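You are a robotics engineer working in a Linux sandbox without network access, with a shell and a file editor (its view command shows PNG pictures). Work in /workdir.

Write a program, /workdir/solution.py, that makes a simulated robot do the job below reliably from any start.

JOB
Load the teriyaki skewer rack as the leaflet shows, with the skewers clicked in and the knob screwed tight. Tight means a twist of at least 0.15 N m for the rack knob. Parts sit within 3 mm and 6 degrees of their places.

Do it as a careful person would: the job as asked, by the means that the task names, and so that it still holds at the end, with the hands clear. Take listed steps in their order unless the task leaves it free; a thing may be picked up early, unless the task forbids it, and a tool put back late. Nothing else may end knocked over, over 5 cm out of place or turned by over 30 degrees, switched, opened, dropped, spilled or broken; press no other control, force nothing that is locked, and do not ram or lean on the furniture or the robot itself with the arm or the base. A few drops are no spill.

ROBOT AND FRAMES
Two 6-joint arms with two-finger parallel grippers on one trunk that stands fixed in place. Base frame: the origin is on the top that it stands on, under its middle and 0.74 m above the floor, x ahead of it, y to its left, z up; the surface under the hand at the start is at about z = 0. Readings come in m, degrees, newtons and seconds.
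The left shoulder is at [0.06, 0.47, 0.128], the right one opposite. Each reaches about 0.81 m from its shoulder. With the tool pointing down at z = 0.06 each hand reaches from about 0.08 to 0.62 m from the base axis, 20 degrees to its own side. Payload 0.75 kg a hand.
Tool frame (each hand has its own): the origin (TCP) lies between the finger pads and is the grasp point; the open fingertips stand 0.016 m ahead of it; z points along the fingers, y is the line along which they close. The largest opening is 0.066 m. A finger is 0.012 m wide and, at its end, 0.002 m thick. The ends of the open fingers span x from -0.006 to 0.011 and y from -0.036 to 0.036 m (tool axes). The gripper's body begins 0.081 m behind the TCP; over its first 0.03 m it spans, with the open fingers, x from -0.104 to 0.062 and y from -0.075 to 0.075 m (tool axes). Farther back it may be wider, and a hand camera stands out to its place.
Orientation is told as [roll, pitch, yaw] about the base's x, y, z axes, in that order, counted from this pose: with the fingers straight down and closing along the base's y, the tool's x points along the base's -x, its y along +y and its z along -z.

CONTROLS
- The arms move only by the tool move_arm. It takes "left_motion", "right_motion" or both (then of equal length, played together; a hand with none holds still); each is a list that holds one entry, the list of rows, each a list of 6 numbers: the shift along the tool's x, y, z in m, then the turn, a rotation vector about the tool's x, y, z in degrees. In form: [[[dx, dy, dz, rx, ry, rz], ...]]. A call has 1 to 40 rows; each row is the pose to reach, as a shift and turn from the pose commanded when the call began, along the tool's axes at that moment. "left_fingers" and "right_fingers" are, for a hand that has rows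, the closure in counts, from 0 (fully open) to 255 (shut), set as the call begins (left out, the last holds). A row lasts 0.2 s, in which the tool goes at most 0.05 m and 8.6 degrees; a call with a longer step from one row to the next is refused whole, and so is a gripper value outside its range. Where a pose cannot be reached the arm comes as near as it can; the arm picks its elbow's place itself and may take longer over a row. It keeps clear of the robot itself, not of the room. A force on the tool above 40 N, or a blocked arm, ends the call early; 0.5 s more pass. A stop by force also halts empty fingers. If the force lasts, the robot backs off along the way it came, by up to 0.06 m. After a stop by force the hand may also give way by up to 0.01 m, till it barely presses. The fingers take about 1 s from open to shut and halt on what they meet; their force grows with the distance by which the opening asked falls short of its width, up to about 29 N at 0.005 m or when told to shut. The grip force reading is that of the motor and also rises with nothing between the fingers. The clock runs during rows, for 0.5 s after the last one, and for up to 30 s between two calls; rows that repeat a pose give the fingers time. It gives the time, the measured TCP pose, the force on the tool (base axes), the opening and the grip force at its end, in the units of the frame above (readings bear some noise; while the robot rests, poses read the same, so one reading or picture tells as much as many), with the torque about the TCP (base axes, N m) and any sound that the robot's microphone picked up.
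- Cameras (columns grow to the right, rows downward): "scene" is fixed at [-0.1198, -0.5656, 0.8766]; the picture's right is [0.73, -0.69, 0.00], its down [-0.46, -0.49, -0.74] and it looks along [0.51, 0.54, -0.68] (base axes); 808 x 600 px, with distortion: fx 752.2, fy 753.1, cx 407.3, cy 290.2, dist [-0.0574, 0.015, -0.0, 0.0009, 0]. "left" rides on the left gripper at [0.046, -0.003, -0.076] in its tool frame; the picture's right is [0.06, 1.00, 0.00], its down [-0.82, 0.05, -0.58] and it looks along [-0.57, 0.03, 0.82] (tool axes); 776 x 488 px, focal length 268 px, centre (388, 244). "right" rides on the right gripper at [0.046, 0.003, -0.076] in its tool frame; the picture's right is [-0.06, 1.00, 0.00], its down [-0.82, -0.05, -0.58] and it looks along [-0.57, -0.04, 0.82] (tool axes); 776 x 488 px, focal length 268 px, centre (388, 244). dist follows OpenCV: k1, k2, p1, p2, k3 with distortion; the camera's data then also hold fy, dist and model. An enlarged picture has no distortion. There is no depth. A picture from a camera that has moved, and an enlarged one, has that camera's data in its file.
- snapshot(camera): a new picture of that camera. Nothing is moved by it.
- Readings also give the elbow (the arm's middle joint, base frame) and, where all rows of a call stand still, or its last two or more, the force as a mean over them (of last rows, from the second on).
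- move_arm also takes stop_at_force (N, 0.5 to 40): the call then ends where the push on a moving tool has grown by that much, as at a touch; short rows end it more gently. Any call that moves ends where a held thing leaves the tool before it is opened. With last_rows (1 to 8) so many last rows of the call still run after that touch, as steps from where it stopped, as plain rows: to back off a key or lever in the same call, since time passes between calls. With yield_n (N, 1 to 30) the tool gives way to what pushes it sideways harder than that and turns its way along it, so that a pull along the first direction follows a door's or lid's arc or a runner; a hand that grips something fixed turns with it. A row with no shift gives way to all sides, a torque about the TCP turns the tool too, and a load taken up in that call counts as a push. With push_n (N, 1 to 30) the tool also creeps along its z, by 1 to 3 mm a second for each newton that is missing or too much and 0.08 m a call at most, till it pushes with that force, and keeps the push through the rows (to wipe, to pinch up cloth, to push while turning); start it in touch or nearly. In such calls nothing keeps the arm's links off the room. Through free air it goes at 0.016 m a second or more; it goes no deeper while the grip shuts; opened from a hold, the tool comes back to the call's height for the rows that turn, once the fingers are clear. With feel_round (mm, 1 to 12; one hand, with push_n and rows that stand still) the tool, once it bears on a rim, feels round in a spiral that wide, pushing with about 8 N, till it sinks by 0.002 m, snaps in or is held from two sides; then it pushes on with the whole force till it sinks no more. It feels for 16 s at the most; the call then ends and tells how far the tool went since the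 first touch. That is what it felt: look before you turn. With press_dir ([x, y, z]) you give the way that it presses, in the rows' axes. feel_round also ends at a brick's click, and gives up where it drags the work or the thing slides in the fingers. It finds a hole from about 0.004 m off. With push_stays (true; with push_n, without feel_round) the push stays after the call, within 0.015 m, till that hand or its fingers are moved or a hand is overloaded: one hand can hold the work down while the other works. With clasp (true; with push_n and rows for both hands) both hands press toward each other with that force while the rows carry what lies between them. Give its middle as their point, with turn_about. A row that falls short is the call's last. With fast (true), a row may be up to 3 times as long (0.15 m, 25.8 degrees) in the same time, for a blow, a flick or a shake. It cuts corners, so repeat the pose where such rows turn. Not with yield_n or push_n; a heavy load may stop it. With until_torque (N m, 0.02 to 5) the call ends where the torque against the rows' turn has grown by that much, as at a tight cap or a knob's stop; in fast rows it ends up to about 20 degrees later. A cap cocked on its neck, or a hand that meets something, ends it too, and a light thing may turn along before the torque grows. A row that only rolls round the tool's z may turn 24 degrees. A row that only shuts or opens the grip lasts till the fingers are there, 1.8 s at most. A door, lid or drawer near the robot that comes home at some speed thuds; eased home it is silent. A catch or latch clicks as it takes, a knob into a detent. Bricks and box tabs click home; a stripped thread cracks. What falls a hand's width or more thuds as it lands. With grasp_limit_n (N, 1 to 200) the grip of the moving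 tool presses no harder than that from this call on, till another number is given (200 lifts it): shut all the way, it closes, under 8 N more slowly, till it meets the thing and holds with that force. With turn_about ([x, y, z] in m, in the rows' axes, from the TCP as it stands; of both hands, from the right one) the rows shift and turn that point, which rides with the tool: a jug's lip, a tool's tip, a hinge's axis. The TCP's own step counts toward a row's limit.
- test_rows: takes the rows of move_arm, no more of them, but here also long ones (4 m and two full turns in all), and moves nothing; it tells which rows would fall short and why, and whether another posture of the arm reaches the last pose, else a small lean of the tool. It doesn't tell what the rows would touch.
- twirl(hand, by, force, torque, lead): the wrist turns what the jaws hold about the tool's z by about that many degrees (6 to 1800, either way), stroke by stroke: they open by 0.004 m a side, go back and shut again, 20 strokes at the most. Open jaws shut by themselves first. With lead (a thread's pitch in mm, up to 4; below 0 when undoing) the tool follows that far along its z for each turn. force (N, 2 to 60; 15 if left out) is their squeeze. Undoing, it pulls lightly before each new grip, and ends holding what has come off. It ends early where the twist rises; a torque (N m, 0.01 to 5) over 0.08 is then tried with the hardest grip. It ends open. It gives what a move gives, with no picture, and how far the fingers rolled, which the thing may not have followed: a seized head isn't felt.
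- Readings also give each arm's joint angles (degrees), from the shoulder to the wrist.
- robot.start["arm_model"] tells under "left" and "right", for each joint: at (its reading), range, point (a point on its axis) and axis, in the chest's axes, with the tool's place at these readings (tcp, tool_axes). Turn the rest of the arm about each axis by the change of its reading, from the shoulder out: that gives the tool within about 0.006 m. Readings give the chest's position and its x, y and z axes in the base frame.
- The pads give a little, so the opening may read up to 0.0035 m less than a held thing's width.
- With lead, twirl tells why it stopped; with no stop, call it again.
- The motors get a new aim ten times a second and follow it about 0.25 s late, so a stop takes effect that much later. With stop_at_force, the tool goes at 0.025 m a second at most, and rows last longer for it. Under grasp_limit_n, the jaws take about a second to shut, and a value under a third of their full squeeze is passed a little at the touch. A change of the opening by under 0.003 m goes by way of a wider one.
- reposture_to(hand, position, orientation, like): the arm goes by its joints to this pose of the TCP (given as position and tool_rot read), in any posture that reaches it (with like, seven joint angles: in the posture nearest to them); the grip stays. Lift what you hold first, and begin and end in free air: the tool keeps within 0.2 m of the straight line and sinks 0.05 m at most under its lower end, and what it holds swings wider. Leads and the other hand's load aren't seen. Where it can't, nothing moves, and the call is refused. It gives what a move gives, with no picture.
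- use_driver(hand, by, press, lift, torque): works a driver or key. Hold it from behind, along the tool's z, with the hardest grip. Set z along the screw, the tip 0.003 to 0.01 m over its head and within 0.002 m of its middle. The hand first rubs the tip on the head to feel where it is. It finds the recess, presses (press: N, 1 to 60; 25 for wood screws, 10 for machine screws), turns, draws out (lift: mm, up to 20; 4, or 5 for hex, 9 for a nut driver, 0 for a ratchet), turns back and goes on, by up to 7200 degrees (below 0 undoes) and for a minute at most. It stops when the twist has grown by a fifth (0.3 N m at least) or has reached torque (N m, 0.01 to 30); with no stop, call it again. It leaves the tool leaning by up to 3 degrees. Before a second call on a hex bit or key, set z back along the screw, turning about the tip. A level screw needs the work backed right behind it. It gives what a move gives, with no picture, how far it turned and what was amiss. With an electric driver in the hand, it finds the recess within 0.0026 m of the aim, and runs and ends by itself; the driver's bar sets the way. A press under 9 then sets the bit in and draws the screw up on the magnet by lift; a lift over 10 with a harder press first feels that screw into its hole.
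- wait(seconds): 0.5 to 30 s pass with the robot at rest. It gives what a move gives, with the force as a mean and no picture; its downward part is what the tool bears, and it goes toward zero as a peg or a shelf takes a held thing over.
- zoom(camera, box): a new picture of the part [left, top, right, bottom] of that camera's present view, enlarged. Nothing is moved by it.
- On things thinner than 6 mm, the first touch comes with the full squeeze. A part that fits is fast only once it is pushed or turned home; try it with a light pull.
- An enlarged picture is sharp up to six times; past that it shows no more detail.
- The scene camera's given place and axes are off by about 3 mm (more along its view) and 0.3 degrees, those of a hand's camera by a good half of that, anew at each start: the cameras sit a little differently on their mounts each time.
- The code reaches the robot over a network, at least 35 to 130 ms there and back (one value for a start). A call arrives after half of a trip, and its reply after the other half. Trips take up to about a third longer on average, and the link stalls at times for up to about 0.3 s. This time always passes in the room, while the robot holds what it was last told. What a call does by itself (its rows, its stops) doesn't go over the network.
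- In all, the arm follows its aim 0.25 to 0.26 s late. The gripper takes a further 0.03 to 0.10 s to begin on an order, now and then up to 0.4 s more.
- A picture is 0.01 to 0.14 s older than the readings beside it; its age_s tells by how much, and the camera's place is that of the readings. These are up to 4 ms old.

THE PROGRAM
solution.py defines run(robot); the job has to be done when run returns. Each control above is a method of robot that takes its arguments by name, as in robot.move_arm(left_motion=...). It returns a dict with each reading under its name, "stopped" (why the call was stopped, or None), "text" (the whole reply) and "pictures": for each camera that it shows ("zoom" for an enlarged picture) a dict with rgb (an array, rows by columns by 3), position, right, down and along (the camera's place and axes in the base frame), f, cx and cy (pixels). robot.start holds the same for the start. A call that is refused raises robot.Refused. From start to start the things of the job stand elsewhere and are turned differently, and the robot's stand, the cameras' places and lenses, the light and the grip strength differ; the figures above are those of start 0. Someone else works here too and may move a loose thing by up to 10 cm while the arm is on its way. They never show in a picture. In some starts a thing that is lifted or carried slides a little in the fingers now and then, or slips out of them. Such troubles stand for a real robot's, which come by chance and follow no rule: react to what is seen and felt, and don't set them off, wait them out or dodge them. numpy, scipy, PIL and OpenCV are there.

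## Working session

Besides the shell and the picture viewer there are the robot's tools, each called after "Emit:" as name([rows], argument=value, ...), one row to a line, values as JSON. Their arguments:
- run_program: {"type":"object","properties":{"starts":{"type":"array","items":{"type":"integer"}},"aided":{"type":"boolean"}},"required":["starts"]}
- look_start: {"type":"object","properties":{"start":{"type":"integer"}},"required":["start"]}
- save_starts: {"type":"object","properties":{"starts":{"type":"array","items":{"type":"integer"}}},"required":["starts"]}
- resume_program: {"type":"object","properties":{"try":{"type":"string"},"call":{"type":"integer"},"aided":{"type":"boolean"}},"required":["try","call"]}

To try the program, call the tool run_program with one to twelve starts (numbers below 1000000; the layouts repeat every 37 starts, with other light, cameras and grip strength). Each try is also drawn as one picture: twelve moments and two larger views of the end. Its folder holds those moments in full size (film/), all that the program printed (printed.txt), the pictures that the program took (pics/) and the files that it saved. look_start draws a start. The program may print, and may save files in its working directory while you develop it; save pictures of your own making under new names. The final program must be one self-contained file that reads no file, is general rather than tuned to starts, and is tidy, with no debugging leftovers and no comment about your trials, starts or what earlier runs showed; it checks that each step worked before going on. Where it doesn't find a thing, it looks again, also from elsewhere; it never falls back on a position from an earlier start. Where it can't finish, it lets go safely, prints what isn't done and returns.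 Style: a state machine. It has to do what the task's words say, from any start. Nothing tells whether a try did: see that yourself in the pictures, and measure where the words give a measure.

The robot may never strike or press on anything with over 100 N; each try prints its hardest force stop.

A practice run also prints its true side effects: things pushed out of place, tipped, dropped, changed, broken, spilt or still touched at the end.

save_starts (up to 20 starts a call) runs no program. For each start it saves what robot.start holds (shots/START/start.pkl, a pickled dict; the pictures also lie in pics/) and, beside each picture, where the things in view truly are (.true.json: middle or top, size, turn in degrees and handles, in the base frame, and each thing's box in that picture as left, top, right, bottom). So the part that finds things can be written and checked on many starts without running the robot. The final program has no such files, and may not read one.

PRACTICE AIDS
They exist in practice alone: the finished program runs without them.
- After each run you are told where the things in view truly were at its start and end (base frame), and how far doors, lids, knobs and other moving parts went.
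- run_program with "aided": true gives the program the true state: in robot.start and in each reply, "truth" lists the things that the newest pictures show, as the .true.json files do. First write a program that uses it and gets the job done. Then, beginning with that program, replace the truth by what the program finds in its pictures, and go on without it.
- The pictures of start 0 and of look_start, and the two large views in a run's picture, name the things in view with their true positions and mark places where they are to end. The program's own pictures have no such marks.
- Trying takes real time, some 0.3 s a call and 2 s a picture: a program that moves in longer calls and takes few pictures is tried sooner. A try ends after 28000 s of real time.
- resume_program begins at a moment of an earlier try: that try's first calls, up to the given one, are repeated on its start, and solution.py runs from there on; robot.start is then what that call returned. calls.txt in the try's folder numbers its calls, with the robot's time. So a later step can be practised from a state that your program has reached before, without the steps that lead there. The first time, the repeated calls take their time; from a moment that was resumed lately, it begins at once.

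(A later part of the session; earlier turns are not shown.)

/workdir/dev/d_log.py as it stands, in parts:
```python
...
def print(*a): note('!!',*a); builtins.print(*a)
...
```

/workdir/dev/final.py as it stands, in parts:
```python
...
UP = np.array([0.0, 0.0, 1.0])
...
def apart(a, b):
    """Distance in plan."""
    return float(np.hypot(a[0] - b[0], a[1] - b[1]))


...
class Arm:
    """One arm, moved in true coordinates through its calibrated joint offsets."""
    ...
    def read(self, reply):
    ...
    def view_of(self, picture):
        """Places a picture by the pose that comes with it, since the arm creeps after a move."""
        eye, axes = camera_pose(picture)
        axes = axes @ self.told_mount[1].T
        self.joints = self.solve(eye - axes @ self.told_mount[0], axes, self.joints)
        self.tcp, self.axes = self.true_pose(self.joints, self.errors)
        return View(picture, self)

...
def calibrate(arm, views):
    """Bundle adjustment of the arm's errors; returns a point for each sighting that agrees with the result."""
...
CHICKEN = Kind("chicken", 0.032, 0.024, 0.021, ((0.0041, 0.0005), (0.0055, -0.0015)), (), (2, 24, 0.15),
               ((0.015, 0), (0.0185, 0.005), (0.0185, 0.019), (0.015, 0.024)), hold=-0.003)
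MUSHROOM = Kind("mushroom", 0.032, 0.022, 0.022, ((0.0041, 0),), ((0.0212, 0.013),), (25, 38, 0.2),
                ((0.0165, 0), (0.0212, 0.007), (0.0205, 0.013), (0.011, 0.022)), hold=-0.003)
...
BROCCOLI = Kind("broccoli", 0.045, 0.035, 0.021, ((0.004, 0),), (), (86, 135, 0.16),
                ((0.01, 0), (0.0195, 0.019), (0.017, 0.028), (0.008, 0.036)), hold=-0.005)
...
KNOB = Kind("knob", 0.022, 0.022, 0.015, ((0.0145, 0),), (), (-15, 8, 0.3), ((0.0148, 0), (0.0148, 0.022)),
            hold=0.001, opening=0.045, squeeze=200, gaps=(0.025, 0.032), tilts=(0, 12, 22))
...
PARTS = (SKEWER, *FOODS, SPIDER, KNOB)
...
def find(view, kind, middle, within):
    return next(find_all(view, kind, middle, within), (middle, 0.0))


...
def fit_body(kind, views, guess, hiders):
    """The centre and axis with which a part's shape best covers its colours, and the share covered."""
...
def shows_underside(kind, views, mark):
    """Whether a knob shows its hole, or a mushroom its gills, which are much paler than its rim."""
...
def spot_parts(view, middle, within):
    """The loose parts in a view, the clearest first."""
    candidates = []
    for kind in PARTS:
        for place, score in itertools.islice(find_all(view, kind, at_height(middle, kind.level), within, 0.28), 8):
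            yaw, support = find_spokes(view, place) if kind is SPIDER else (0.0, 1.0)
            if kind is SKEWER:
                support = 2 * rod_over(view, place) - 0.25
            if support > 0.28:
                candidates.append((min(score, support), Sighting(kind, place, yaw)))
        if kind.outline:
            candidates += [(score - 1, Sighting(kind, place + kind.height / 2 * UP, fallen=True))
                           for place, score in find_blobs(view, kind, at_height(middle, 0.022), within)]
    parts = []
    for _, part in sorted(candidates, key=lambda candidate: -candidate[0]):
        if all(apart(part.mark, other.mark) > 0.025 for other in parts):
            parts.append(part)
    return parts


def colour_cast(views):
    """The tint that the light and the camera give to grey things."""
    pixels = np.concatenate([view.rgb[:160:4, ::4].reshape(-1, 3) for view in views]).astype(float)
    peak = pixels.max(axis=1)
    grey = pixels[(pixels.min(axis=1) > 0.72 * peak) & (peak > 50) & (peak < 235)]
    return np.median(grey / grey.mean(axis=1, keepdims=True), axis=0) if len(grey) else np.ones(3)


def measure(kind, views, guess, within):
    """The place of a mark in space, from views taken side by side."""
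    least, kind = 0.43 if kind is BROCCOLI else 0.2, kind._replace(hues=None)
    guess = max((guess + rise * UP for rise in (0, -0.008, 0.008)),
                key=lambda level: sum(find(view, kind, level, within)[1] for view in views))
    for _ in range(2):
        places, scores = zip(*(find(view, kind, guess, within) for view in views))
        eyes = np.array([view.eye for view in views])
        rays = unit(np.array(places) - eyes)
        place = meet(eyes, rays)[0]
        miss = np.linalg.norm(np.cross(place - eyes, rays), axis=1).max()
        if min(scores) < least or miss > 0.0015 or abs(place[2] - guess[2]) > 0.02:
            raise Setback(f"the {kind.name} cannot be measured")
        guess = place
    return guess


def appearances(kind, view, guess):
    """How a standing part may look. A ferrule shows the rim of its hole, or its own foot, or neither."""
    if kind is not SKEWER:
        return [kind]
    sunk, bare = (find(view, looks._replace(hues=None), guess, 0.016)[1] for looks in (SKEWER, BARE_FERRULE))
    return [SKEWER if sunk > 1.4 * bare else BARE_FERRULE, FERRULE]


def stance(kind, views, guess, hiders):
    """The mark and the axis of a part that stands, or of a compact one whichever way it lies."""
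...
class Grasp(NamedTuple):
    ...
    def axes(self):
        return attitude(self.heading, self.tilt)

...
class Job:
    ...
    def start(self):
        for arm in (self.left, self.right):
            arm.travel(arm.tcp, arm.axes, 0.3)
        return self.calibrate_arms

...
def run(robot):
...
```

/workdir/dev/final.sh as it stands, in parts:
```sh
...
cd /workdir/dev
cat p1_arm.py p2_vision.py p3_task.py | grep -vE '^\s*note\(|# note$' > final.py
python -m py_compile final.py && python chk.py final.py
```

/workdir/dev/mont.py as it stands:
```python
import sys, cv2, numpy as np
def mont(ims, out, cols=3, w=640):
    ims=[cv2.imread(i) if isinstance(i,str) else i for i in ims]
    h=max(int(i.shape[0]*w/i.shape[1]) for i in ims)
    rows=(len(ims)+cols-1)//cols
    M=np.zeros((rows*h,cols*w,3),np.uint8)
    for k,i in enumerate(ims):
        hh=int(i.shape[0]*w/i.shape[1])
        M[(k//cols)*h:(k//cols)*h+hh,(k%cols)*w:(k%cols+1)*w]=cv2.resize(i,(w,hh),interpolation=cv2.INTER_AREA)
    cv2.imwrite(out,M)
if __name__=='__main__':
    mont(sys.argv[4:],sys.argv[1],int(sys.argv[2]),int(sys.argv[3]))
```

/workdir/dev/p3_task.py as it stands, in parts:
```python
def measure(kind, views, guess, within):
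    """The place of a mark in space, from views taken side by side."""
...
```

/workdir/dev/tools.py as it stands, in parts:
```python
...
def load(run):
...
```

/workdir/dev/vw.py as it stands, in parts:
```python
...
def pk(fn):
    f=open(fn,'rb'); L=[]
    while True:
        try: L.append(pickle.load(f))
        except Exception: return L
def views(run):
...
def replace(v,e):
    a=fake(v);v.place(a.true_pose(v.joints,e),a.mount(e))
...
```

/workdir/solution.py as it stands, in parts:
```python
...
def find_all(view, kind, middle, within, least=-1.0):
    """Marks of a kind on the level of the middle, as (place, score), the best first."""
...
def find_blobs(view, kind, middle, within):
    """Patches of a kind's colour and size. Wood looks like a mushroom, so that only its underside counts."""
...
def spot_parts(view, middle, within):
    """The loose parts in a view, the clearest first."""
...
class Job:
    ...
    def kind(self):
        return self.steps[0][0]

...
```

```bash
cd /workdir/dev; cat > rp.py <<'E'
"""views of a run of the final build, rebuilt from the json files"""
from vw import *
def rebuild(run):
    d=f'/workdir/runs/{run}/pics/'
    files=sorted(glob.glob(d+'*.png'),key=lambda s:int(os.path.basename(s).split('_')[0]))
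    def pic(f):
        j=json.load(open(f[:-3]+'json'));j['rgb']=np.ascontiguousarray(cv2.imread(f)[:,:,::-1]);return j
    S=pickle.load(open(f"/workdir/shots/{run.split('start')[1]}/start.pkl",'rb'))
    class R: start=S
    a=Arm(R,'left')
    tour=[f for f in files if f.endswith('_left.png')][1:13]
    V=[a.view_of(pic(f)) for f in tour]
    a.read=lambda r:0
    calibrate(a,V);a.cast=colour_cast(V)
    seed=V[3].joints
    def get(n):
        a.joints=seed
        return a.view_of(pic(glob.glob(d+'%03d_*.png'%n)[0]))
    return a,get
E
cat > t63.py <<'E'
from rp import *
a,get=rebuild('045_start5024')
for n in (1306,1309,1311,1331,1334,1336):
    v=get(n);ray=v.axes@np.r_[(v.size/2-v.centre)/v.focal,1];mid=v.eye+ray*(0.022-v.eye[2])/ray[2]
    p,s=find(v,KNOB,mid,0.04);print(n,'aim',mid*1e3,'knob',p*1e3,round(s,2))
    if n==1306:g=p
V=[get(1309),get(1311)]
print('fit',[x*1e3 for x in fit_body(KNOB,V,g-0.011*UP,[])])
print('stance',[x*1e3 for x in stance(KNOB,V,g,[])])
for v in V:
    for r in (0,-.008,.008):print([x*1e3 for x in find(v,KNOB._replace(hues=None),g+r*UP,0.016)])
E
```

```text
(no output)
```

Emit:
save_starts(starts=[5024,5000,5026,5018,5022,5003,5034,36,5006,5009,5012,5015])

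```text
shots/5024: start.pkl, pics/000_scene.true.json, pics/000_right.true.json, pics/000_left.true.json
shots/5000: start.pkl, pics/000_scene.true.json, pics/000_right.true.json, pics/000_left.true.json
shots/5026: start.pkl, pics/000_scene.true.json, pics/000_right.true.json, pics/000_left.true.json
shots/5018: start.pkl, pics/000_scene.true.json, pics/000_right.true.json, pics/000_left.true.json
shots/5022: start.pkl, pics/000_scene.true.json, pics/000_right.true.json, pics/000_left.true.json
shots/5003: start.pkl, pics/000_scene.true.json, pics/000_right.true.json, pics/000_left.true.json
shots/5034: start.pkl, pics/000_scene.true.json, pics/000_right.true.json, pics/000_left.true.json
shots/36: start.pkl, pics/000_scene.true.json, pics/000_right.true.json, pics/000_left.true.json
shots/5006: start.pkl, pics/000_scene.true.json, pics/000_right.true.json, pics/000_left.true.json
shots/5009: start.pkl, pics/000_scene.true.json, pics/000_right.true.json, pics/000_left.true.json
shots/5012: start.pkl, pics/000_scene.true.json, pics/000_right.true.json, pics/000_left.true.json
shots/5015: start.pkl, pics/000_scene.true.json, pics/000_right.true.json, pics/000_left.true.json
```

```bash
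cd /workdir/dev; python t63.py
```

```text
1306 aim [194.86 217.75  22.  ] knob [196.42 217.88  22.  ] 0.55
1309 aim [169.19 216.13  22.  ] knob [196.8  217.46  22.  ] 0.37
1311 aim [169.09 215.9   22.  ] knob [196.43 217.43  22.  ] 0.56
1331 aim [195.65 217.19  22.  ] knob [208.27 213.17  22.  ] 0.56
1334 aim [206.59 212.82  22.  ] knob [208.31 212.88  22.  ] 0.53
1336 aim [206.58 213.03  22.  ] knob [208.37 212.72  22.  ] 0.49
fit [array([196.59, 217.32,  11.92]), array([-137.25,  175.05,  974.95]), np.float64(593.7871651921702)]
stance [array([196.15, 217.71,  23.05]), array([   0.,    0., 1000.])]
[array([196.81, 217.45,  22.  ]), 373.1028139591217]
[array([201.05, 217.86,  14.  ]), 313.1578862667084]
[array([191.43, 219.07,  30.  ]), 311.68967485427856]
[array([196.42, 217.41,  22.  ]), 559.9397420883179]
[array([197.75, 214.66,  14.  ]), 452.46613025665283]
[array([193.57, 220.84,  30.  ]), 392.7319049835205]
```

```bash
cd /workdir/dev; cat > t64.py <<'E'
from rp import *
a,get=rebuild('045_start5024')
v=get(1306)
S=spot_parts(v,np.array([.195,.218,.025]),0.065)
for s in S:print(s.kind.name,s.mark*1e3,s.fallen)
print([(p*1e3,round(s,2)) for p,s in itertools.islice(find_all(v,KNOB,np.array([.195,.218,.022]),0.065),5)])
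print([(p*1e3,round(s,2)) for p,s in find_blobs(v,KNOB,np.array([.195,.218,.022]),0.065)])
V=[get(1309),get(1311)]
for s in S:
    g=s.mark
    print('fit',[x*1e3 for x in fit_body(KNOB,V,g-0.011*UP,[])])
    print('stance',[x*1e3 for x in stance(KNOB,V,g,[])])
E
python t64.py; sed -n '/^def within_hues/,/^def find_all/p' ../solution.py; sed -n '/^def edge_field/,/^def crown_score/p' ../solution.py
```

```text
knob [196.38 217.94  22.  ] False
knob [170.64 216.62  22.  ] False
[(array([196.38, 217.94,  22.  ]), 0.55), (array([170.64, 216.62,  22.  ]), 0.29), (array([194.58, 219.64,  22.  ]), 0.29), (array([193.39, 219.95,  22.  ]), 0.28), (array([194.5 , 223.11,  22.  ]), 0.27)]
[(array([195.96, 217.74,  22.  ]), 0.86)]
fit [array([196.34, 217.4 ,  12.36]), array([-144.95,  166.57,  975.32]), np.float64(590.5191745643102)]
stance [array([196.1 , 217.73,  23.14]), array([   0.,    0., 1000.])]
fit [array([196.02, 217.54,  12.78]), array([-110.78,  167.89,  979.56]), np.float64(587.2780129329916)]
stance [array([168.93, 214.05,   1.44]), array([   0.,    0., 1000.])]
def within_hues(rgb, hues, slack=1.0):
    """One where a colour is within the hues, falling to nought outside them and toward grey."""
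    hue, saturation, _ = cv2.split(cv2.cvtColor(np.float32(rgb), cv2.COLOR_RGB2HSV))
    low, high, least = hues
    beyond = np.maximum(np.abs(wrap(hue - (low + high) / 2)) - (high - low) / 2, 0)
    return np.exp(-(beyond / (3 * slack)) ** 2) * np.clip(slack * saturation / least - 1, 0, 1)


def colour_score(plan, hues, radius, cast):
    """How well the colour round each point suits, with little weight on glare and on what is washed out."""
    peak = plan.rgb.max(axis=-1)
    sound = np.maximum((250 - peak) / 15, (115 - (plan.rgb / cast).min(axis=-1)) / 25).clip(0.002, 1)
    vivid = np.ptp(plan.rgb, axis=-1) ** 2 / (peak + 10) ** 3 * sound
    colour = mean_round(1000 * plan.rgb / cast * vivid[..., None], 0, radius, plan.grain)
    return within_hues(colour, hues, slack=2.0)


def find_all(view, kind, middle, within, least=-1.0):
def edge_field(rgb, blur=1.2, faint=2.0):
    """Edge directions as doubled angles, so that it is all one which side is the brighter."""
    gx, gy = slopes(24 * np.sqrt(rgb + 10), blur)
    xx, yy, xy = (gx * gx).sum(axis=-1), (gy * gy).sum(axis=-1), (gx * gy).sum(axis=-1)
    level = cv2.dilate(xx + yy, np.ones((5, 5))) + faint ** 2
    return (xx - yy) / level, 2 * xy / level


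def band(inner, outer, grain):
    """Weights of a soft-edged annulus that sum to one, and the bearing of each of its cells."""
    reach = int(outer / grain) + 3
    x, y = np.meshgrid(*[np.arange(-reach, reach + 1)] * 2)
    distance = np.hypot(x, y)
    weight = np.exp(-0.5 * ((distance - np.clip(distance, inner / grain, outer / grain)) / 0.8) ** 2)
    return weight / weight.sum(), np.arctan2(y, x)


def ring_score(plan, radius):
    """How well a circular edge is met round each point, up to about 0.8."""
    weight, angle = band(radius, radius, plan.grain)
    first, second = edge_field(plan.rgb)
    return cv2.filter2D(first, -1, weight * np.cos(2 * angle)) + cv2.filter2D(second, -1, weight * np.sin(2 * angle))


def mean_round(image, inner, outer, grain):
    return cv2.filter2D(np.float32(image), -1, band(inner, outer, grain)[0])


def crown_score(plan, cast, ring):
```

```bash
cd /workdir/runs; for r in 045_*; do echo "== $r $(tail -1 $r/calls.txt)"; cat $r/printed.txt; done; cd ../dev; cat > t65.py <<'E'
from rp import *
a,get=rebuild('045_start5024')
for n in (357,759,763,765,767,775,777,829,833):
    v=get(n);ray=v.axes@np.r_[(v.size/2-v.centre)/v.focal,1];mid=v.eye+ray*(0.024-v.eye[2])/ray[2]
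    p,s=find(v,CHICKEN,mid,0.07);print(n,'aim',mid*1e3,'part',p*1e3,round(s,2))
E
python t65.py
cat > seq.py <<'E'
import cv2,glob,os,sys
from mont import mont
run,lo,hi=sys.argv[1],int(sys.argv[2]),int(sys.argv[3]);out=sys.argv[4] if len(sys.argv)>4 else 'm1'
cols=int(sys.argv[5]) if len(sys.argv)>5 else 14
P=sorted(glob.glob(f'/workdir/runs/{run}/pics/*.png'),key=lambda s:int(os.path.basename(s).split('_')[0]))
A=[]
for p in P:
    n=int(os.path.basename(p).split('_')[0])
    if lo<=n<=hi:
        im=cv2.imread(p);im=cv2.resize(im,(776,488));cv2.putText(im,str(n),(10,int(7*cols)),0,.25*cols,(0,255,0),max(2,cols*2//3));A.append(im)
mont(A,f'/workdir/pics/{out}.png',cols,1540//cols)
E
python seq.py 045_start5003 280 1800 m1 16
```

```text
== 045_start36 1348 1839.0 s move_arm
The knob is down and tightened with 0.32 N m.
== 045_start5000 1592 2246.0 s move_arm
approach: the broccoli cannot be measured
The knob is down and tightened with 0.29 N m.
== 045_start5003 1969 2934.2 s move_arm
thread: the chicken has slid in the fingers
thread: stopped in row 1 (left hand): the held thing left the tool; the commanded pose is now the measured one
The knob is down and tightened with 0.27 N m.
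== 045_start5006 1438 1971.1 s move_arm
The knob is down and tightened with 0.30 N m.
== 045_start5009 1736 2313.6 s move_arm
The knob is down and tightened with 0.35 N m.
== 045_start5012 1339 1798.5 s move_arm
The knob is down and tightened with 0.32 N m.
== 045_start5015 1495 1989.6 s move_arm
The knob is down and tightened with 0.31 N m.
== 045_start5018 1453 1900.3 s move_arm
inspect: the fingers have missed the broccoli
The knob is down and tightened with 0.32 N m.
== 045_start5022 1539 2098.7 s move_arm
thread: the piece sticks on the tip
The knob is down and tightened with 0.28 N m.
== 045_start5024 1435 1881.1 s move_arm
pick: stopped in row 6 (left hand): the force on the tool passed its limit at 54 N (the readings are from after the stop); the commanded pose is now the measured one
The knob is down and tightened with 0.32 N m.
== 045_start5026 1553 2064.4 s move_arm
pick: stopped in row 10 (left hand): the held thing left the tool; the commanded pose is now the measured one
approach: the chicken cannot be measured
The knob is down and tightened with 0.31 N m.
== 045_start5034 1371 1887.2 s move_arm
pick: stopped in row 10 (left hand): the held thing left the tool; the commanded pose is now the measured one
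The knob is down and tightened with 0.32 N m.
357 aim [148.05 129.72  24.  ] part [148.51 128.63  24.  ] 0.63
759 aim [146.96 130.08  24.  ] part [148.6  128.63  24.  ] 0.55
763 aim [149.98 124.82  24.  ] part [104.01 108.98  24.  ] 0.21
765 aim [146.28 123.48  24.  ] part [110.44 111.27  24.  ] 0.29
767 aim [143.8  127.28  24.  ] part [99.14 82.55 24.  ] 0.54
775 aim [150.14 124.07  24.  ] part [99.7  82.79 24.  ] 0.52
777 aim [95.86 82.97 24.  ] part [99.29 83.17 24.  ] 0.57
829 aim [147.8   79.06  24.  ] part [149.78  78.35  24.  ] 0.62
833 aim [148.13  79.06  24.  ] part [149.82  78.05  24.  ] 0.57
```

View /workdir/pics/m1.png

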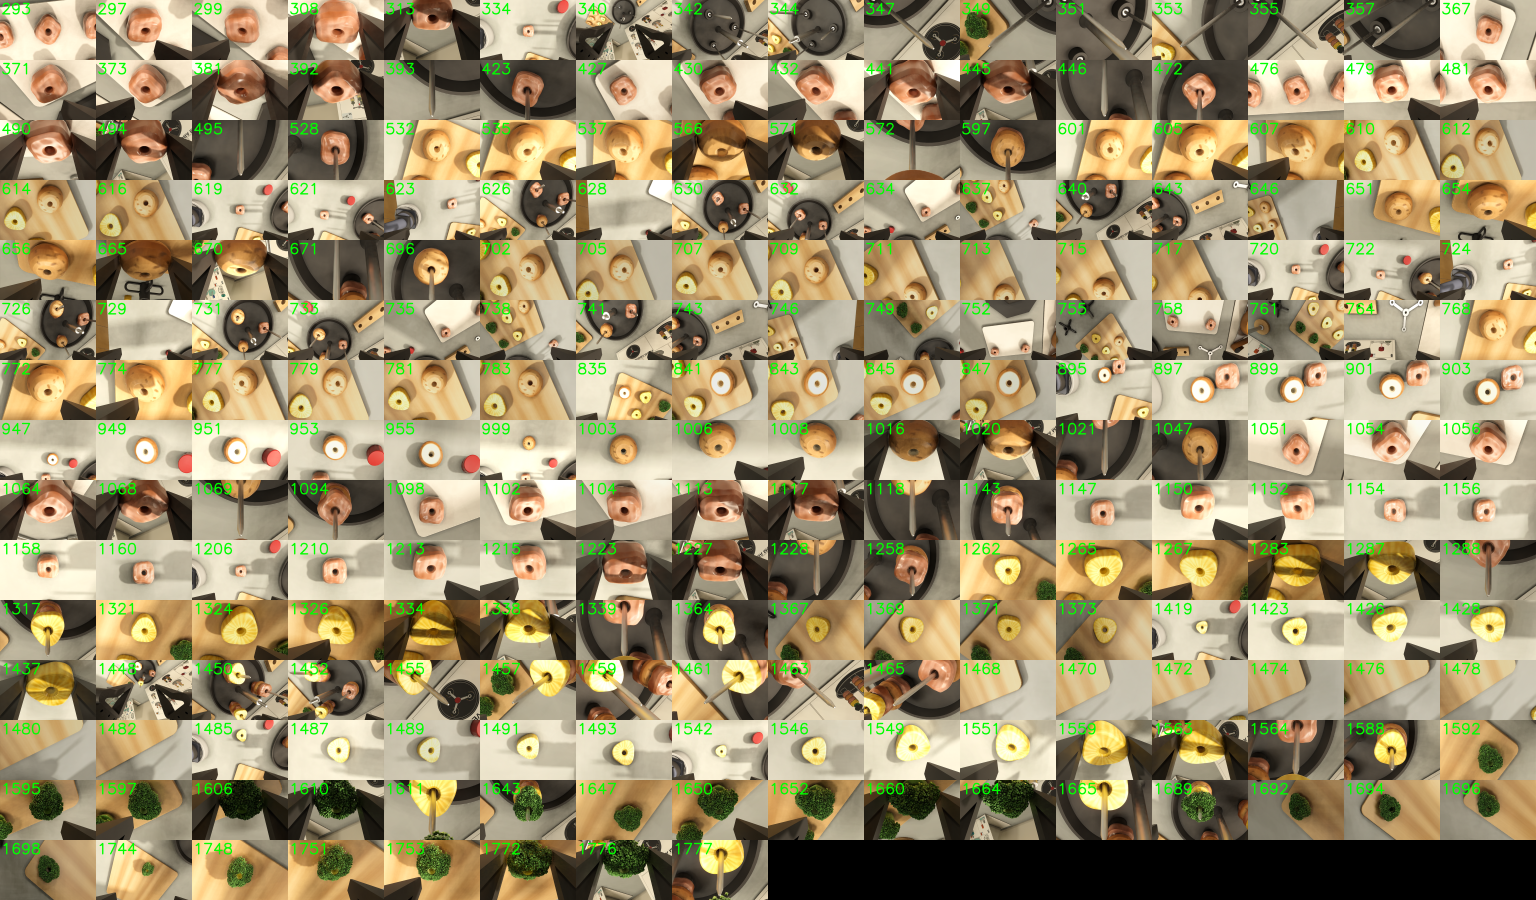

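```bash
cd /workdir/dev; grep -n "PATIENCE =" p3_task.py; cat >> rp.py <<'E'
def aim(v,z):
    ray=v.axes@np.r_[(v.size/2-v.centre)/v.focal,1];return v.eye+ray*(z-v.eye[2])/ray[2]
E
cat > t66.py <<'E'
from rp import *
a,get=rebuild('045_start5003')
A=[]
for n0,ns in ((601,(605,607)),(768,(772,774)),(532,(535,537)),(1147,(1150,1152))):
    K=CHICKEN if n0>1100 else MUSHROOM
    v=get(n0);g,s=find(v,K,aim(v,.032),.03);print(n0,g*1e3,s)
    V=[get(n) for n in ns]
    print(' blobs',[[(p*1e3,round(s,2)) for p,s in find_blobs(v,K,g,0.02)] for v in V])
    print(' fit',[x*1e3 for x in fit_body(K,V,g-0.011*UP,[])])
    try: m=measure(K,V,g,0.016);print(' measure',m*1e3,[round(find(v,K._replace(hues=None),m,.003)[1],2) for v in V],shows_underside(K,V,m))
    except Setback as e:print(' ',e,[find(v,K._replace(hues=None),g,.016) for v in V])
    print(' stance',[x*1e3 for x in stance(K,V,g,[])])
    A+=[bgr(v) for v in V]
mont(A,'/workdir/pics/m1.png',4,380)
E
python t66.py
```

```text
259:PATIENCE = 12
601 [ 236.96 -101.84   32.  ] 0.44568926095962524
 blobs [[(array([ 247.15, -114.88,   32.  ]), 0.68)], []]
 fit [array([236.16, -91.94,  30.98]), array([-158.84,  209.15, -964.9 ]), np.float64(571.6560228944851)]
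 measure [ 236.47 -101.65   32.8 ] [0.41, 0.37] False
 stance [array([234.41, -89.64,  20.37]), array([-158.84,  209.15, -964.9 ])]
768 [ 236.77 -101.86   32.  ] 0.4458722174167633
 blobs [[], [(array([ 249.15, -113.51,   32.  ]), 0.73)]]
 fit [array([239.31, -96.22,  26.45]), array([-100.7 ,  160.07, -981.96]), np.float64(613.9494589578646)]
 measure [ 236.43 -101.6    32.95] [0.41, 0.36] False
 stance [array([238.2 , -94.45,  15.65]), array([-100.7 ,  160.07, -981.96])]
532 [235.43 -29.57  32.  ] 0.42607781291007996
 blobs [[], []]
 fit [array([233.59, -20.66,  30.89]), array([-177.76,  206.84, -962.09]), np.float64(606.0319914316796)]
 measure [234.86 -30.5   31.62] [0.38, 0.38] False
 stance [array([234.86, -30.5 ,  31.62]), array([   0.,    0., 1000.])]
1147 [176.31  79.21  32.  ] 0.5480383634567261
 blobs [[(array([166.53,  87.39,  32.  ]), 0.59)], [(array([174.45,  90.49,  32.  ]), 0.68)]]
 fit [array([173.93,  78.36,  14.94]), array([910.9 ,  36.21, 411.04]), np.float64(461.29202927446136)]
 measure [176.71  77.89  24.28] [0.64, 0.6] False
 stance [array([185.23,  79.14,  19.61]), array([914.  ,  63.88, 400.65])]
```

View /workdir/pics/m1.png

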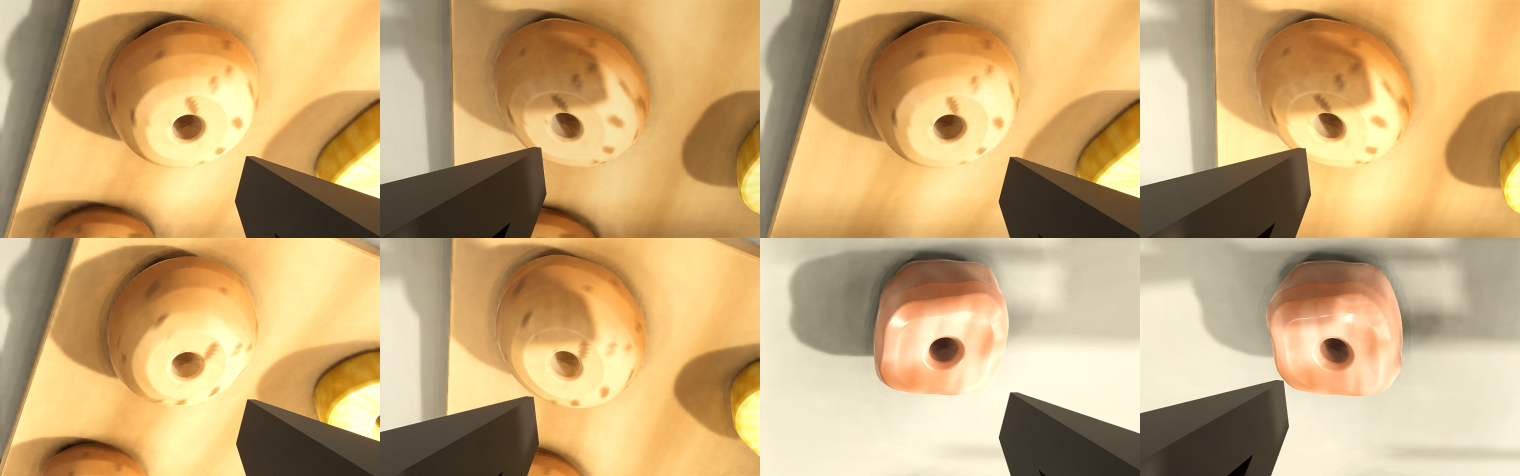

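```bash
cd /workdir/dev; for f in t48.py t51.py t59.py; do echo "--- $f"; cat $f; done; ls ../runs | cut -d_ -f1 | uniq -c | tr '\n' ' '; nproc; ls ../runs/*/views.pkl | wc -l
```

```text
--- t48.py
from vw import *
from multiprocessing import Pool
def f(r):
    o=[];name=os.path.basename(r)
    try:
        T={n:d.get('truth') for n,nm,kw,d,dt in pk(r+'/log.pkl')};V=views(name)
    except Exception: return o
    for v in V:
        if getattr(v,'by','') in('approach','look_round') and getattr(v,'kind','')=='mushroom' and T.get(v.n) and v.file:
            g=np.reshape(v.args[0],(-1,3))[0]
            c=[t for t in T[v.n] if t['name'].startswith('mush') and apart(t['centre'],g)<.02]
            if not c: continue
            t=c[0];tilt=t.get('tilt') or 0
            if 10<tilt<165: continue
            m,s=find(v,MUSHROOM._replace(hues=None),at_height(g,t['centre'][2]+.011),.016)
            if s<.25: continue
            plan=Plan(v,m,.022,.0005);d=np.hypot(plan.x,plan.y);rgb=plan.rgb/v.cast
            pale=colour_layers(MUSHROOM,rgb)[0];sat=1-rgb.min(-1)/(rgb.max(-1)+1)
            I,O=(d>.007)&(d<.012),(d>.017)&(d<.019)
            mid=(plan.reach,)*2
            o.append((tilt>90,name[:3]+'/'+name[9:],v.n,pale[I].mean(),np.median(sat[I]),np.median(sat[I])/np.median(sat[O]),find(v,KNOB_HOLE._replace(rings=((.006,0),(.0152,0))),m,.003)[1],any(find_blobs(v,MUSHROOM,g,.02))))
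    return o
R=sum(Pool(2).map(f,sorted(glob.glob('/workdir/runs/03*')+glob.glob('/workdir/runs/02*'))),[])
pickle.dump(R,open("t48.pkl","wb"))
for i,n in enumerate(('pale','sat','ratio','rings','blob')):
    for b in(0,1):
        x=np.sort([float(r[3+i]) for r in R if r[0]==b]);print(n,b,len(x),x[:4],np.median(x).round(2),x[-4:])
--- t51.py
from vw import *
out=[]
for r in sorted(glob.glob('/workdir/runs/03[0-6]*')):
    name=os.path.basename(r)
    try:
        T={n:d.get('truth') for n,nm,kw,d,dt in pk(r+'/log.pkl') if isinstance(d,dict)};V=views(name)
    except Exception: continue
    for v in V:
        k=getattr(v,'kind','')
        if getattr(v,'by','') in('approach','look_round') and k in('chicken','pineapple') and T.get(v.n) and v.file:
            g=np.reshape(v.args[0],(-1,3))[0]
            c=[t for t in T[v.n] if t['name'].startswith(k[:4]) and apart(t['centre'],g)<.02]
            if not c: continue
            t=c[0];tilt=t.get('tilt') or 0
            if 10<tilt<165: continue
            out.append((k,tilt>90,name,v.n,g,t))
pickle.dump(out,open('t51.pkl','wb'))
import collections
print(collections.Counter((o[0],o[1]) for o in out)); print([o for o in out if o[1]][0])
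--- t59.py
from vw import *
import _lib
from multiprocessing import Pool
old=_lib.colour_score
def new(plan,hues,radius,cast):
    peak = plan.rgb.max(axis=-1)
    sound = np.maximum((250 - peak) / 15, (plan.rgb / cast @ [0, 1, -1] - LIM) / 25)
    vivid = np.ptp(plan.rgb, axis=-1) ** 2 / (peak + 10) ** 3 * np.clip(sound, 0.002, 1)
    colour = mean_round(1000 * plan.rgb / cast * vivid[..., None], 0, radius, plan.grain)
    return within_hues(colour, hues, slack=2.0)
def f(r):
    global LIM
    name=os.path.basename(r);o=[]
    T={n:d.get('truth') for n,nm,kw,d,dt in pk(r+'/log.pkl') if isinstance(d,dict)}
    for v in views(name):
        if getattr(v,'by','')!='scan' or not v.file: continue
        for t in T.get(v.n) or []:
            k=[k for k in (CHICKEN,MUSHROOM,PINEAPPLE) if t['name'].startswith(k.name)]
            c=np.array(t.get('centre',[0,0,1]))
            if not k or (t.get('tilt') or 0)>10 or c[2]>.03 or apart(c,v.args[0])>.12 or not v.holds(v.project(c+.02*toward(np.arange(0,360,90)))).all(): continue
            row=[]
            for fn,LIM in ((old,0),(new,100),(new,115)):
                _lib.colour_score=fn
                s={q.name:find(v,q,at_height(c,q.level),.018)[1] for q in (CHICKEN,MUSHROOM,PINEAPPLE)}
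                own=s.pop(k[0].name);row.append((own,max(s.values())))
            o.append((k[0].name,name[9:],v.n,row))
    return o
G=['/workdir/runs/043_start%d'%s for s in (1054,1068,1071,1018,1025,1000,34)]+['/workdir/runs/032_start121','/workdir/runs/033_start189','/workdir/runs/036_start16']
R=sum(Pool(2).map(f,G,1),[]);pickle.dump(R,open('t59.pkl','wb'))
for k in ('chicken','mushroom','pineapple'):
    a=np.array([r[3] for r in R if r[0]==k])
    print(k,len(a),'missed',(a[...,0]<.28).sum(0),'wrong',((a[...,1]>.28)&(a[...,1]>a[...,0])).sum(0),'rival>.28',(a[...,1]>.28).sum(0),'p5',np.percentile(a[...,0],5,axis=0))
      1 002       4 003       3 004       3 005       1 006       1 007       2 008       1 009       1 010       1 011       1 012       1 013       1 014       1 015       9 016       1 017       6 020       1 021       1 022       1 023       1 024       1 025       1 026       1 027       1 028       6 029       8 030      12 031      12 032      12 033      12 034      12 035      12 036      12 037      12 038      12 043      12 044      12 045 2
148
```

```bash
cd /workdir/dev; cat > t67.py <<'E'
from vw import *
from multiprocessing import Pool
K={k.name:k for k in PARTS}
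def groups(r):
    name=os.path.basename(r);o=[]
    try:
        T={n:d.get('truth') for n,nm,kw,d,dt in pk(r+'/log.pkl') if isinstance(d,dict)};V=views(name)
    except Exception: return o
    i=0
    while i<len(V):
        v=V[i];by=getattr(v,'by','');k=getattr(v,'kind','');n={'approach':2,'look_round':4}.get(by)
        if not n or k not in K or not all(getattr(w,'by','')==by and w.file and np.allclose(np.ravel(w.args[0])[:3],np.ravel(v.args[0])[:3]) for w in V[i:i+n]) or len(V[i:i+n])<n: i+=1;continue
        W=V[i:i+n];i+=n;g=np.reshape(v.args[0],(-1,3))[0]
        c=[t for t in T.get(W[-1].n) or [] if k[:4] in t['name'] and 'centre' in t and apart(t['centre'],g)<.025]
        o.append((name,k,W,g,c[0] if c else None))
    return o
if __name__=='__main__':
    R=sum(Pool(2).map(groups,sorted(glob.glob('/workdir/runs/0[234]*'))),[])
    pickle.dump(R,open('t67.pkl','wb'))
    import collections
    print(sorted(collections.Counter((k,'?' if t is None else str(int(((t.get('tilt') or 0)+15)//30*30))) for _,k,_,_,t in R).items()))
E
time python t67.py 2>&1 | grep -v warning
```

```text
[(('broccoli', '0'), 393), (('broccoli', '120'), 9), (('broccoli', '150'), 9), (('broccoli', '30'), 1), (('broccoli', '60'), 42), (('broccoli', '90'), 31), (('broccoli', '?'), 37), (('chicken', '0'), 636), (('chicken', '30'), 1), (('chicken', '60'), 1), (('chicken', '90'), 1), (('chicken', '?'), 40), (('knob', '?'), 112), (('mushroom', '0'), 347), (('mushroom', '180'), 25), (('mushroom', '30'), 1), (('mushroom', '?'), 12), (('pineapple', '0'), 390), (('pineapple', '180'), 7), (('pineapple', '30'), 3), (('pineapple', '?'), 29), (('skewer', '?'), 326), (('spider', '?'), 112)]
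real	0m24.211s
user	0m39.322s
sys	0m1.058s
```

```bash
cd /workdir/dev; cat > t68.py <<'E'
from vw import *
from multiprocessing import Pool
K={k.name:k for k in PARTS}
R=pickle.load(open('t67.pkl','rb'))
def f(i):
    name,k,W,g,t=R[i];kind=K[k];best=None
    for v in W:
        if not hasattr(v,'cast'): v.cast=np.ones(3)
    for pair,looks in itertools.product(itertools.combinations(W,2),appearances(kind,W[0],g)):
        try: m=measure(looks,pair,g,.016)
        except Setback: continue
        s=min(find(v,looks._replace(hues=None),m,.002)[1] for v in pair)
        best=(m,s,bool(shows_underside(kind,pair,m)));break
    fit=None
    tilt=None if t is None else (t.get('tilt') or 0)
    if kind.outline and (tilt is None or tilt>10 or name[:3] in('043','044')):
        fit=fit_body(kind,W,g-kind.height/2*UP,[]) if kind is not MUSHROOM or any(any(find_blobs(v,kind,g,.02)) for v in W) else 0
    for v in W: v.__dict__.pop('_rgb',None)
    return name,k,W[0].n,len(W),tilt,None if t is None else np.array(t['centre']),g,best,fit
cv2.setNumThreads(1)
O=Pool(2).map(f,range(len(R)),8);pickle.dump(O,open('t68.pkl','wb'))
E
time OMP_NUM_THREADS=1 OPENBLAS_NUM_THREADS=1 python t68.py
```

```text
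Still running in the background as job /tmp/bash_jobs.1000/0d75894f26cc (pid 15769).
```

```bash
cd /workdir/dev; cat > t69.py <<'E'
from vw import *
K={k.name:k for k in PARTS}
O=pickle.load(open('t68.pkl','rb'))
for k in K:
    X=[o for o in O if o[1]==k and o[7]]
    z=np.sort([o[7][0][2]-K[k].height for o in X])*1e3
    print(k,len(X),'foot z',z[:6],z[-4:])
    U=[o[7][1] for o in X if o[4] is not None and o[4]<10]
    if U: print('   upright score pct',np.percentile(U,[0,1,5,25,50]))
    for o in X:
        if (o[4] is not None and o[4]>=10) or o[7][2] or o[7][0][2]-K[k].height<-.004 or (o[8] and o[8][1][2]<(.68 if k=='broccoli' else .5) and o[8][2]>=.35):
            print('    ',o[0],o[2],o[3],'tilt',o[4],'score %.2f'%o[7][1],'under',o[7][2],'footz %.1f'%((o[7][0][2]-K[k].height)*1e3),'fit',(round(o[8][1][2],2),round(o[8][2],2)) if o[8] else o[8])
E
python t69.py | sed 's/np.float64//g'
```

```text
skewer 326 foot z [-1.02 -0.32  0.25  0.78  1.07  1.63] [12.8  13.03 13.34 13.36]
chicken 649 foot z [-4.43 -3.66 -3.39 -2.87 -2.77 -2.75] [10.62 10.7  10.85 12.61]
   upright score pct [0.39 0.43 0.49 0.58 0.62]
     032_start2 439 4 tilt 68 score 0.22 under False footz 10.6 fit ((0.4), (0.82))
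     032_start41 503 4 tilt 33 score 0.21 under False footz 9.2 fit ((0.99), (0.95))
     036_start17 592 4 tilt 90 score 0.23 under False footz 12.6 fit ((-0.01), (0.84))
     036_start21 616 2 tilt 0 score 0.63 under False footz -4.4 fit None
     043_start1071 785 2 tilt 0 score 0.63 under False footz 2.1 fit ((0.37), (0.61))
mushroom 378 foot z [-2.7  -1.66 -1.66 -1.5  -1.39 -1.37] [14.05 14.39 14.47 14.82]
   upright score pct [0.3  0.32 0.34 0.38 0.4 ]
     032_start41 766 4 tilt 180 score 0.39 under True footz 7.2 fit ((-1.0), (0.54))
     032_start41 795 4 tilt 180 score 0.39 under True footz 7.3 fit ((-1.0), (0.54))
     032_start41 829 4 tilt 180 score 0.41 under True footz 7.4 fit ((-1.0), (0.6))
     032_start41 968 4 tilt 180 score 0.40 under True footz 7.4 fit ((-0.99), (0.63))
     032_start41 1001 4 tilt 180 score 0.42 under True footz 7.4 fit ((-0.99), (0.59))
     032_start41 1030 4 tilt 180 score 0.38 under True footz 7.7 fit ((-0.99), (0.61))
     032_start41 1060 4 tilt 180 score 0.36 under True footz 7.4 fit ((-0.99), (0.6))
     032_start41 1089 4 tilt 180 score 0.22 under True footz 7.0 fit ((-1.0), (0.64))
     032_start41 1121 4 tilt 180 score 0.21 under True footz 7.2 fit ((-1.0), (0.62))
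     032_start41 1149 4 tilt 180 score 0.25 under True footz 7.4 fit ((-1.0), (0.66))
     032_start41 1206 2 tilt 180 score 0.47 under True footz -2.7 fit 0
     032_start7 535 4 tilt 180 score 0.35 under True footz 9.3 fit ((-1.0), (0.55))
     032_start7 564 4 tilt 180 score 0.24 under True footz 9.8 fit ((-0.98), (0.6))
     032_start7 597 4 tilt 180 score 0.27 under True footz 10.1 fit ((-0.99), (0.59))
     032_start7 671 4 tilt 180 score 0.42 under True footz 10.3 fit ((-1.0), (0.55))
     032_start7 699 4 tilt 180 score 0.35 under True footz 10.1 fit ((-1.0), (0.57))
     032_start7 728 4 tilt 180 score 0.40 under True footz 10.9 fit ((-1.0), (0.72))
     032_start7 782 4 tilt 180 score 0.50 under True footz -0.7 fit ((-1.0), (0.78))
     032_start83 690 4 tilt 28 score 0.22 under False footz 13.7 fit 0
     032_start85 934 4 tilt 180 score 0.40 under True footz 9.5 fit ((-0.99), (0.7))
     032_start85 961 4 tilt 180 score 0.40 under True footz 9.1 fit ((-1.0), (0.71))
     032_start85 990 4 tilt 180 score 0.40 under True footz 9.8 fit ((-1.0), (0.7))
     032_start85 1025 4 tilt 180 score 0.41 under True footz 9.7 fit ((-0.99), (0.7))
     032_start85 1053 4 tilt 180 score 0.42 under True footz 9.5 fit ((-1.0), (0.71))
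     032_start85 1084 4 tilt 180 score 0.40 under True footz 9.4 fit ((-1.0), (0.71))
     032_start85 1112 4 tilt 180 score 0.40 under True footz 9.5 fit ((-0.99), (0.73))
pineapple 414 foot z [-8.48 -1.56 -1.32 -1.14 -1.1  -1.07] [16.78 21.29 21.68 21.83]
   upright score pct [0.33 0.38 0.4  0.44 0.46]
     031_start41 829 2 tilt 180 score 0.45 under False footz -1.1 fit ((0.89), (0.93))
     032_start3 1088 4 tilt 35 score 0.27 under False footz 9.7 fit ((0.96), (0.88))
     032_start7 1190 4 tilt 180 score 0.56 under False footz 11.8 fit ((0.48), (0.41))
     032_start7 1199 4 tilt 180 score 0.46 under False footz 11.1 fit ((0.97), (0.87))
     032_start7 1290 4 tilt 180 score 0.58 under False footz 11.1 fit ((0.52), (0.67))
     032_start7 1317 4 tilt 180 score 0.38 under False footz 13.1 fit ((0.96), (0.76))
     032_start79 1001 4 tilt 19 score 0.35 under False footz 2.9 fit ((0.69), (0.83))
     032_start82 1258 4 tilt 180 score 0.54 under False footz 1.1 fit ((0.85), (0.87))
     032_start83 1366 2 tilt 180 score 0.44 under False footz 8.6 fit ((0.86), (0.72))
     033_start196 747 4 tilt 20 score 0.36 under False footz 6.5 fit ((0.96), (0.89))
     043_start1054 1222 4 tilt None score 0.22 under False footz -8.5 fit ((0.28), (-0.7))
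broccoli 416 foot z [-17.45 -15.78 -13.63 -13.09 -12.7  -12.36] [13.36 14.02 14.56 14.67]
   upright score pct [0.46 0.5  0.53 0.67 0.71]
     032_start1 1244 4 tilt 77 score 0.49 under False footz -13.1 fit ((0.24), (0.83))
     032_start41 1825 4 tilt 57 score 0.55 under False footz -11.2 fit ((0.73), (0.8))
     032_start41 1891 2 tilt 57 score 0.61 under False footz -12.7 fit ((0.77), (0.77))
     032_start41 2243 4 tilt 159 score 0.53 under False footz -6.1 fit ((-0.75), (0.48))
     032_start41 2631 2 tilt 57 score 0.55 under False footz -13.6 fit ((0.75), (0.8))
     032_start41 2713 4 tilt 121 score 0.56 under False footz -4.4 fit ((-0.08), (0.53))
     032_start41 2775 2 tilt 121 score 0.56 under False footz 5.7 fit ((-0.15), (0.63))
     032_start41 2779 4 tilt 121 score 0.54 under False footz 1.1 fit ((-0.32), (0.71))
     032_start41 2855 4 tilt 159 score 0.51 under False footz -5.2 fit ((-0.76), (0.48))
     032_start7 1492 4 tilt 28 score 0.47 under False footz 2.4 fit ((0.83), (0.67))
     032_start74 1399 4 tilt 77 score 0.53 under False footz -9.5 fit ((0.24), (0.83))
     032_start82 1436 4 tilt 65 score 0.45 under False footz -4.2 fit ((0.38), (0.69))
     032_start82 1650 2 tilt 77 score 0.62 under False footz -8.2 fit ((0.27), (0.79))
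     032_start82 1856 4 tilt 69 score 0.52 under False footz -17.5 fit ((0.52), (0.73))
     032_start82 1941 4 tilt 65 score 0.49 under False footz -8.8 fit ((0.42), (0.78))
     032_start82 2058 4 tilt 122 score 0.54 under False footz -4.5 fit ((-0.32), (0.77))
     032_start83 1528 2 tilt 121 score 0.64 under False footz -10.1 fit ((-0.43), (0.67))
     033_start189 1968 4 tilt 45 score 0.50 under False footz -8.1 fit ((0.8), (0.76))
     044_start1017 1133 2 tilt 65 score 0.50 under False footz -15.8 fit ((0.63), (0.67))
     044_start1017 1137 4 tilt 65 score 0.56 under False footz -12.4 fit ((0.58), (0.74))
spider 111 foot z [-9.62 -8.21 -7.34 -6.45 -6.12 -5.99] [ 5.51  8.53 19.94 26.19]
     030_start46 154 2 tilt None score 0.51 under False footz -5.0 fit None
     030_start79 158 2 tilt None score 0.47 under False footz -5.6 fit None
     032_start79 1277 2 tilt None score 0.46 under False footz -4.8 fit None
     032_start83 2062 2 tilt None score 0.48 under False footz -5.6 fit None
     032_start83 2166 2 tilt None score 0.45 under False footz -5.1 fit None
     033_start190 1243 2 tilt None score 0.51 under False footz -5.9 fit None
     033_start194 1238 2 tilt None score 0.36 under False footz -5.5 fit None
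     034_start231 1505 2 tilt None score 0.51 under False footz -5.4 fit None
     035_start264 1819 2 tilt None score 0.58 under False footz -7.3 fit None
     035_start264 1867 2 tilt None score 0.49 under False footz -6.0 fit None
     035_start268 1281 2 tilt None score 0.47 under False footz -6.1 fit None
     035_start268 1325 2 tilt None score 0.42 under False footz -5.0 fit None
     036_start14 1366 2 tilt None score 0.51 under False footz -6.4 fit None
     036_start20 1149 2 tilt None score 0.51 under False footz -9.6 fit None
     036_start21 1265 2 tilt None score 0.50 under False footz -5.4 fit None
     043_start1018 1126 2 tilt None score 0.37 under False footz -4.1 fit None
     043_start1056 1054 2 tilt None score 0.47 under False footz -8.2 fit None
knob 111 foot z [-6.13 -5.61 -4.35 -3.99 -3.84 -3.65] [11.21 11.25 11.33 12.72]
     030_start46 179 2 tilt None score 0.52 under False footz -6.1 fit ((0.98), (0.86))
     032_start82 2178 4 tilt None score 0.55 under True footz 11.0 fit ((0.97), (0.14))
     032_start82 2203 4 tilt None score 0.54 under True footz 11.3 fit ((0.97), (0.16))
     032_start82 2228 4 tilt None score 0.53 under True footz 10.9 fit ((0.97), (0.16))
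     032_start82 2254 4 tilt None score 0.52 under True footz 11.1 fit ((0.97), (0.15))
     032_start82 2279 4 tilt None score 0.53 under True footz 11.2 fit ((0.97), (0.11))
     032_start82 2304 4 tilt None score 0.47 under True footz 11.3 fit ((0.97), (0.11))
     032_start82 2335 4 tilt None score 0.51 under True footz 11.2 fit ((0.97), (0.1))
     033_start194 1308 2 tilt None score 0.46 under False footz -4.3 fit ((0.98), (0.88))
     044_start1066 1247 2 tilt None score 0.47 under False footz -5.6 fit ((0.98), (0.84))
```

```bash
cd /workdir/dev; cp final.py final_045.py; python - <<'E'
s=open('p2_vision.py').read()
def rep(a,b):
    global s
    assert s.count(a)==1,(s.count(a),a)
    s=s.replace(a,b)
rep('''    """The loose parts in a view, the clearest first."""''','''    """The loose parts in a view, the clearest first. A second knob right beside the first is its shadow."""''')
rep('''        if all(apart(part.mark, other.mark) > 0.025 for other in parts):''',
'''        if all(apart(part.mark, other.mark) > (0.06 if part.kind is other.kind is KNOB else 0.025) for other in parts):''')
rep('''def measure(kind, views, guess, within):''','''def measure(kind, views, guess, within, least=0.2):''')
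rep('''0.43 if kind is BROCCOLI else 0.2, kind._replace''','''0.43 if kind is BROCCOLI else least, kind._replace''')
open('p2_vision.py','w').write(s)
E
sed -n '/^def measure/,/^def flat_stance/p' p2_vision.py; grep -n "measure(" p*.py
```

```text
p3_task.py:3:def measure(kind, views, guess, within):
p3_task.py:41:                mark = measure(looks, pair, guess, 0.016)
p3_task.py:138:        self.centre = measure(TRAY, views, self.centre, 0.012)
p3_task.py:195:        top = tip = measure(kind, views, guess, 0.006)Traceback (most recent call last):
  File "<stdin>", line 9, in <module>
  File "<stdin>", line 4, in rep
AssertionError: (0, 'def measure(kind, views, guess, within):')
```

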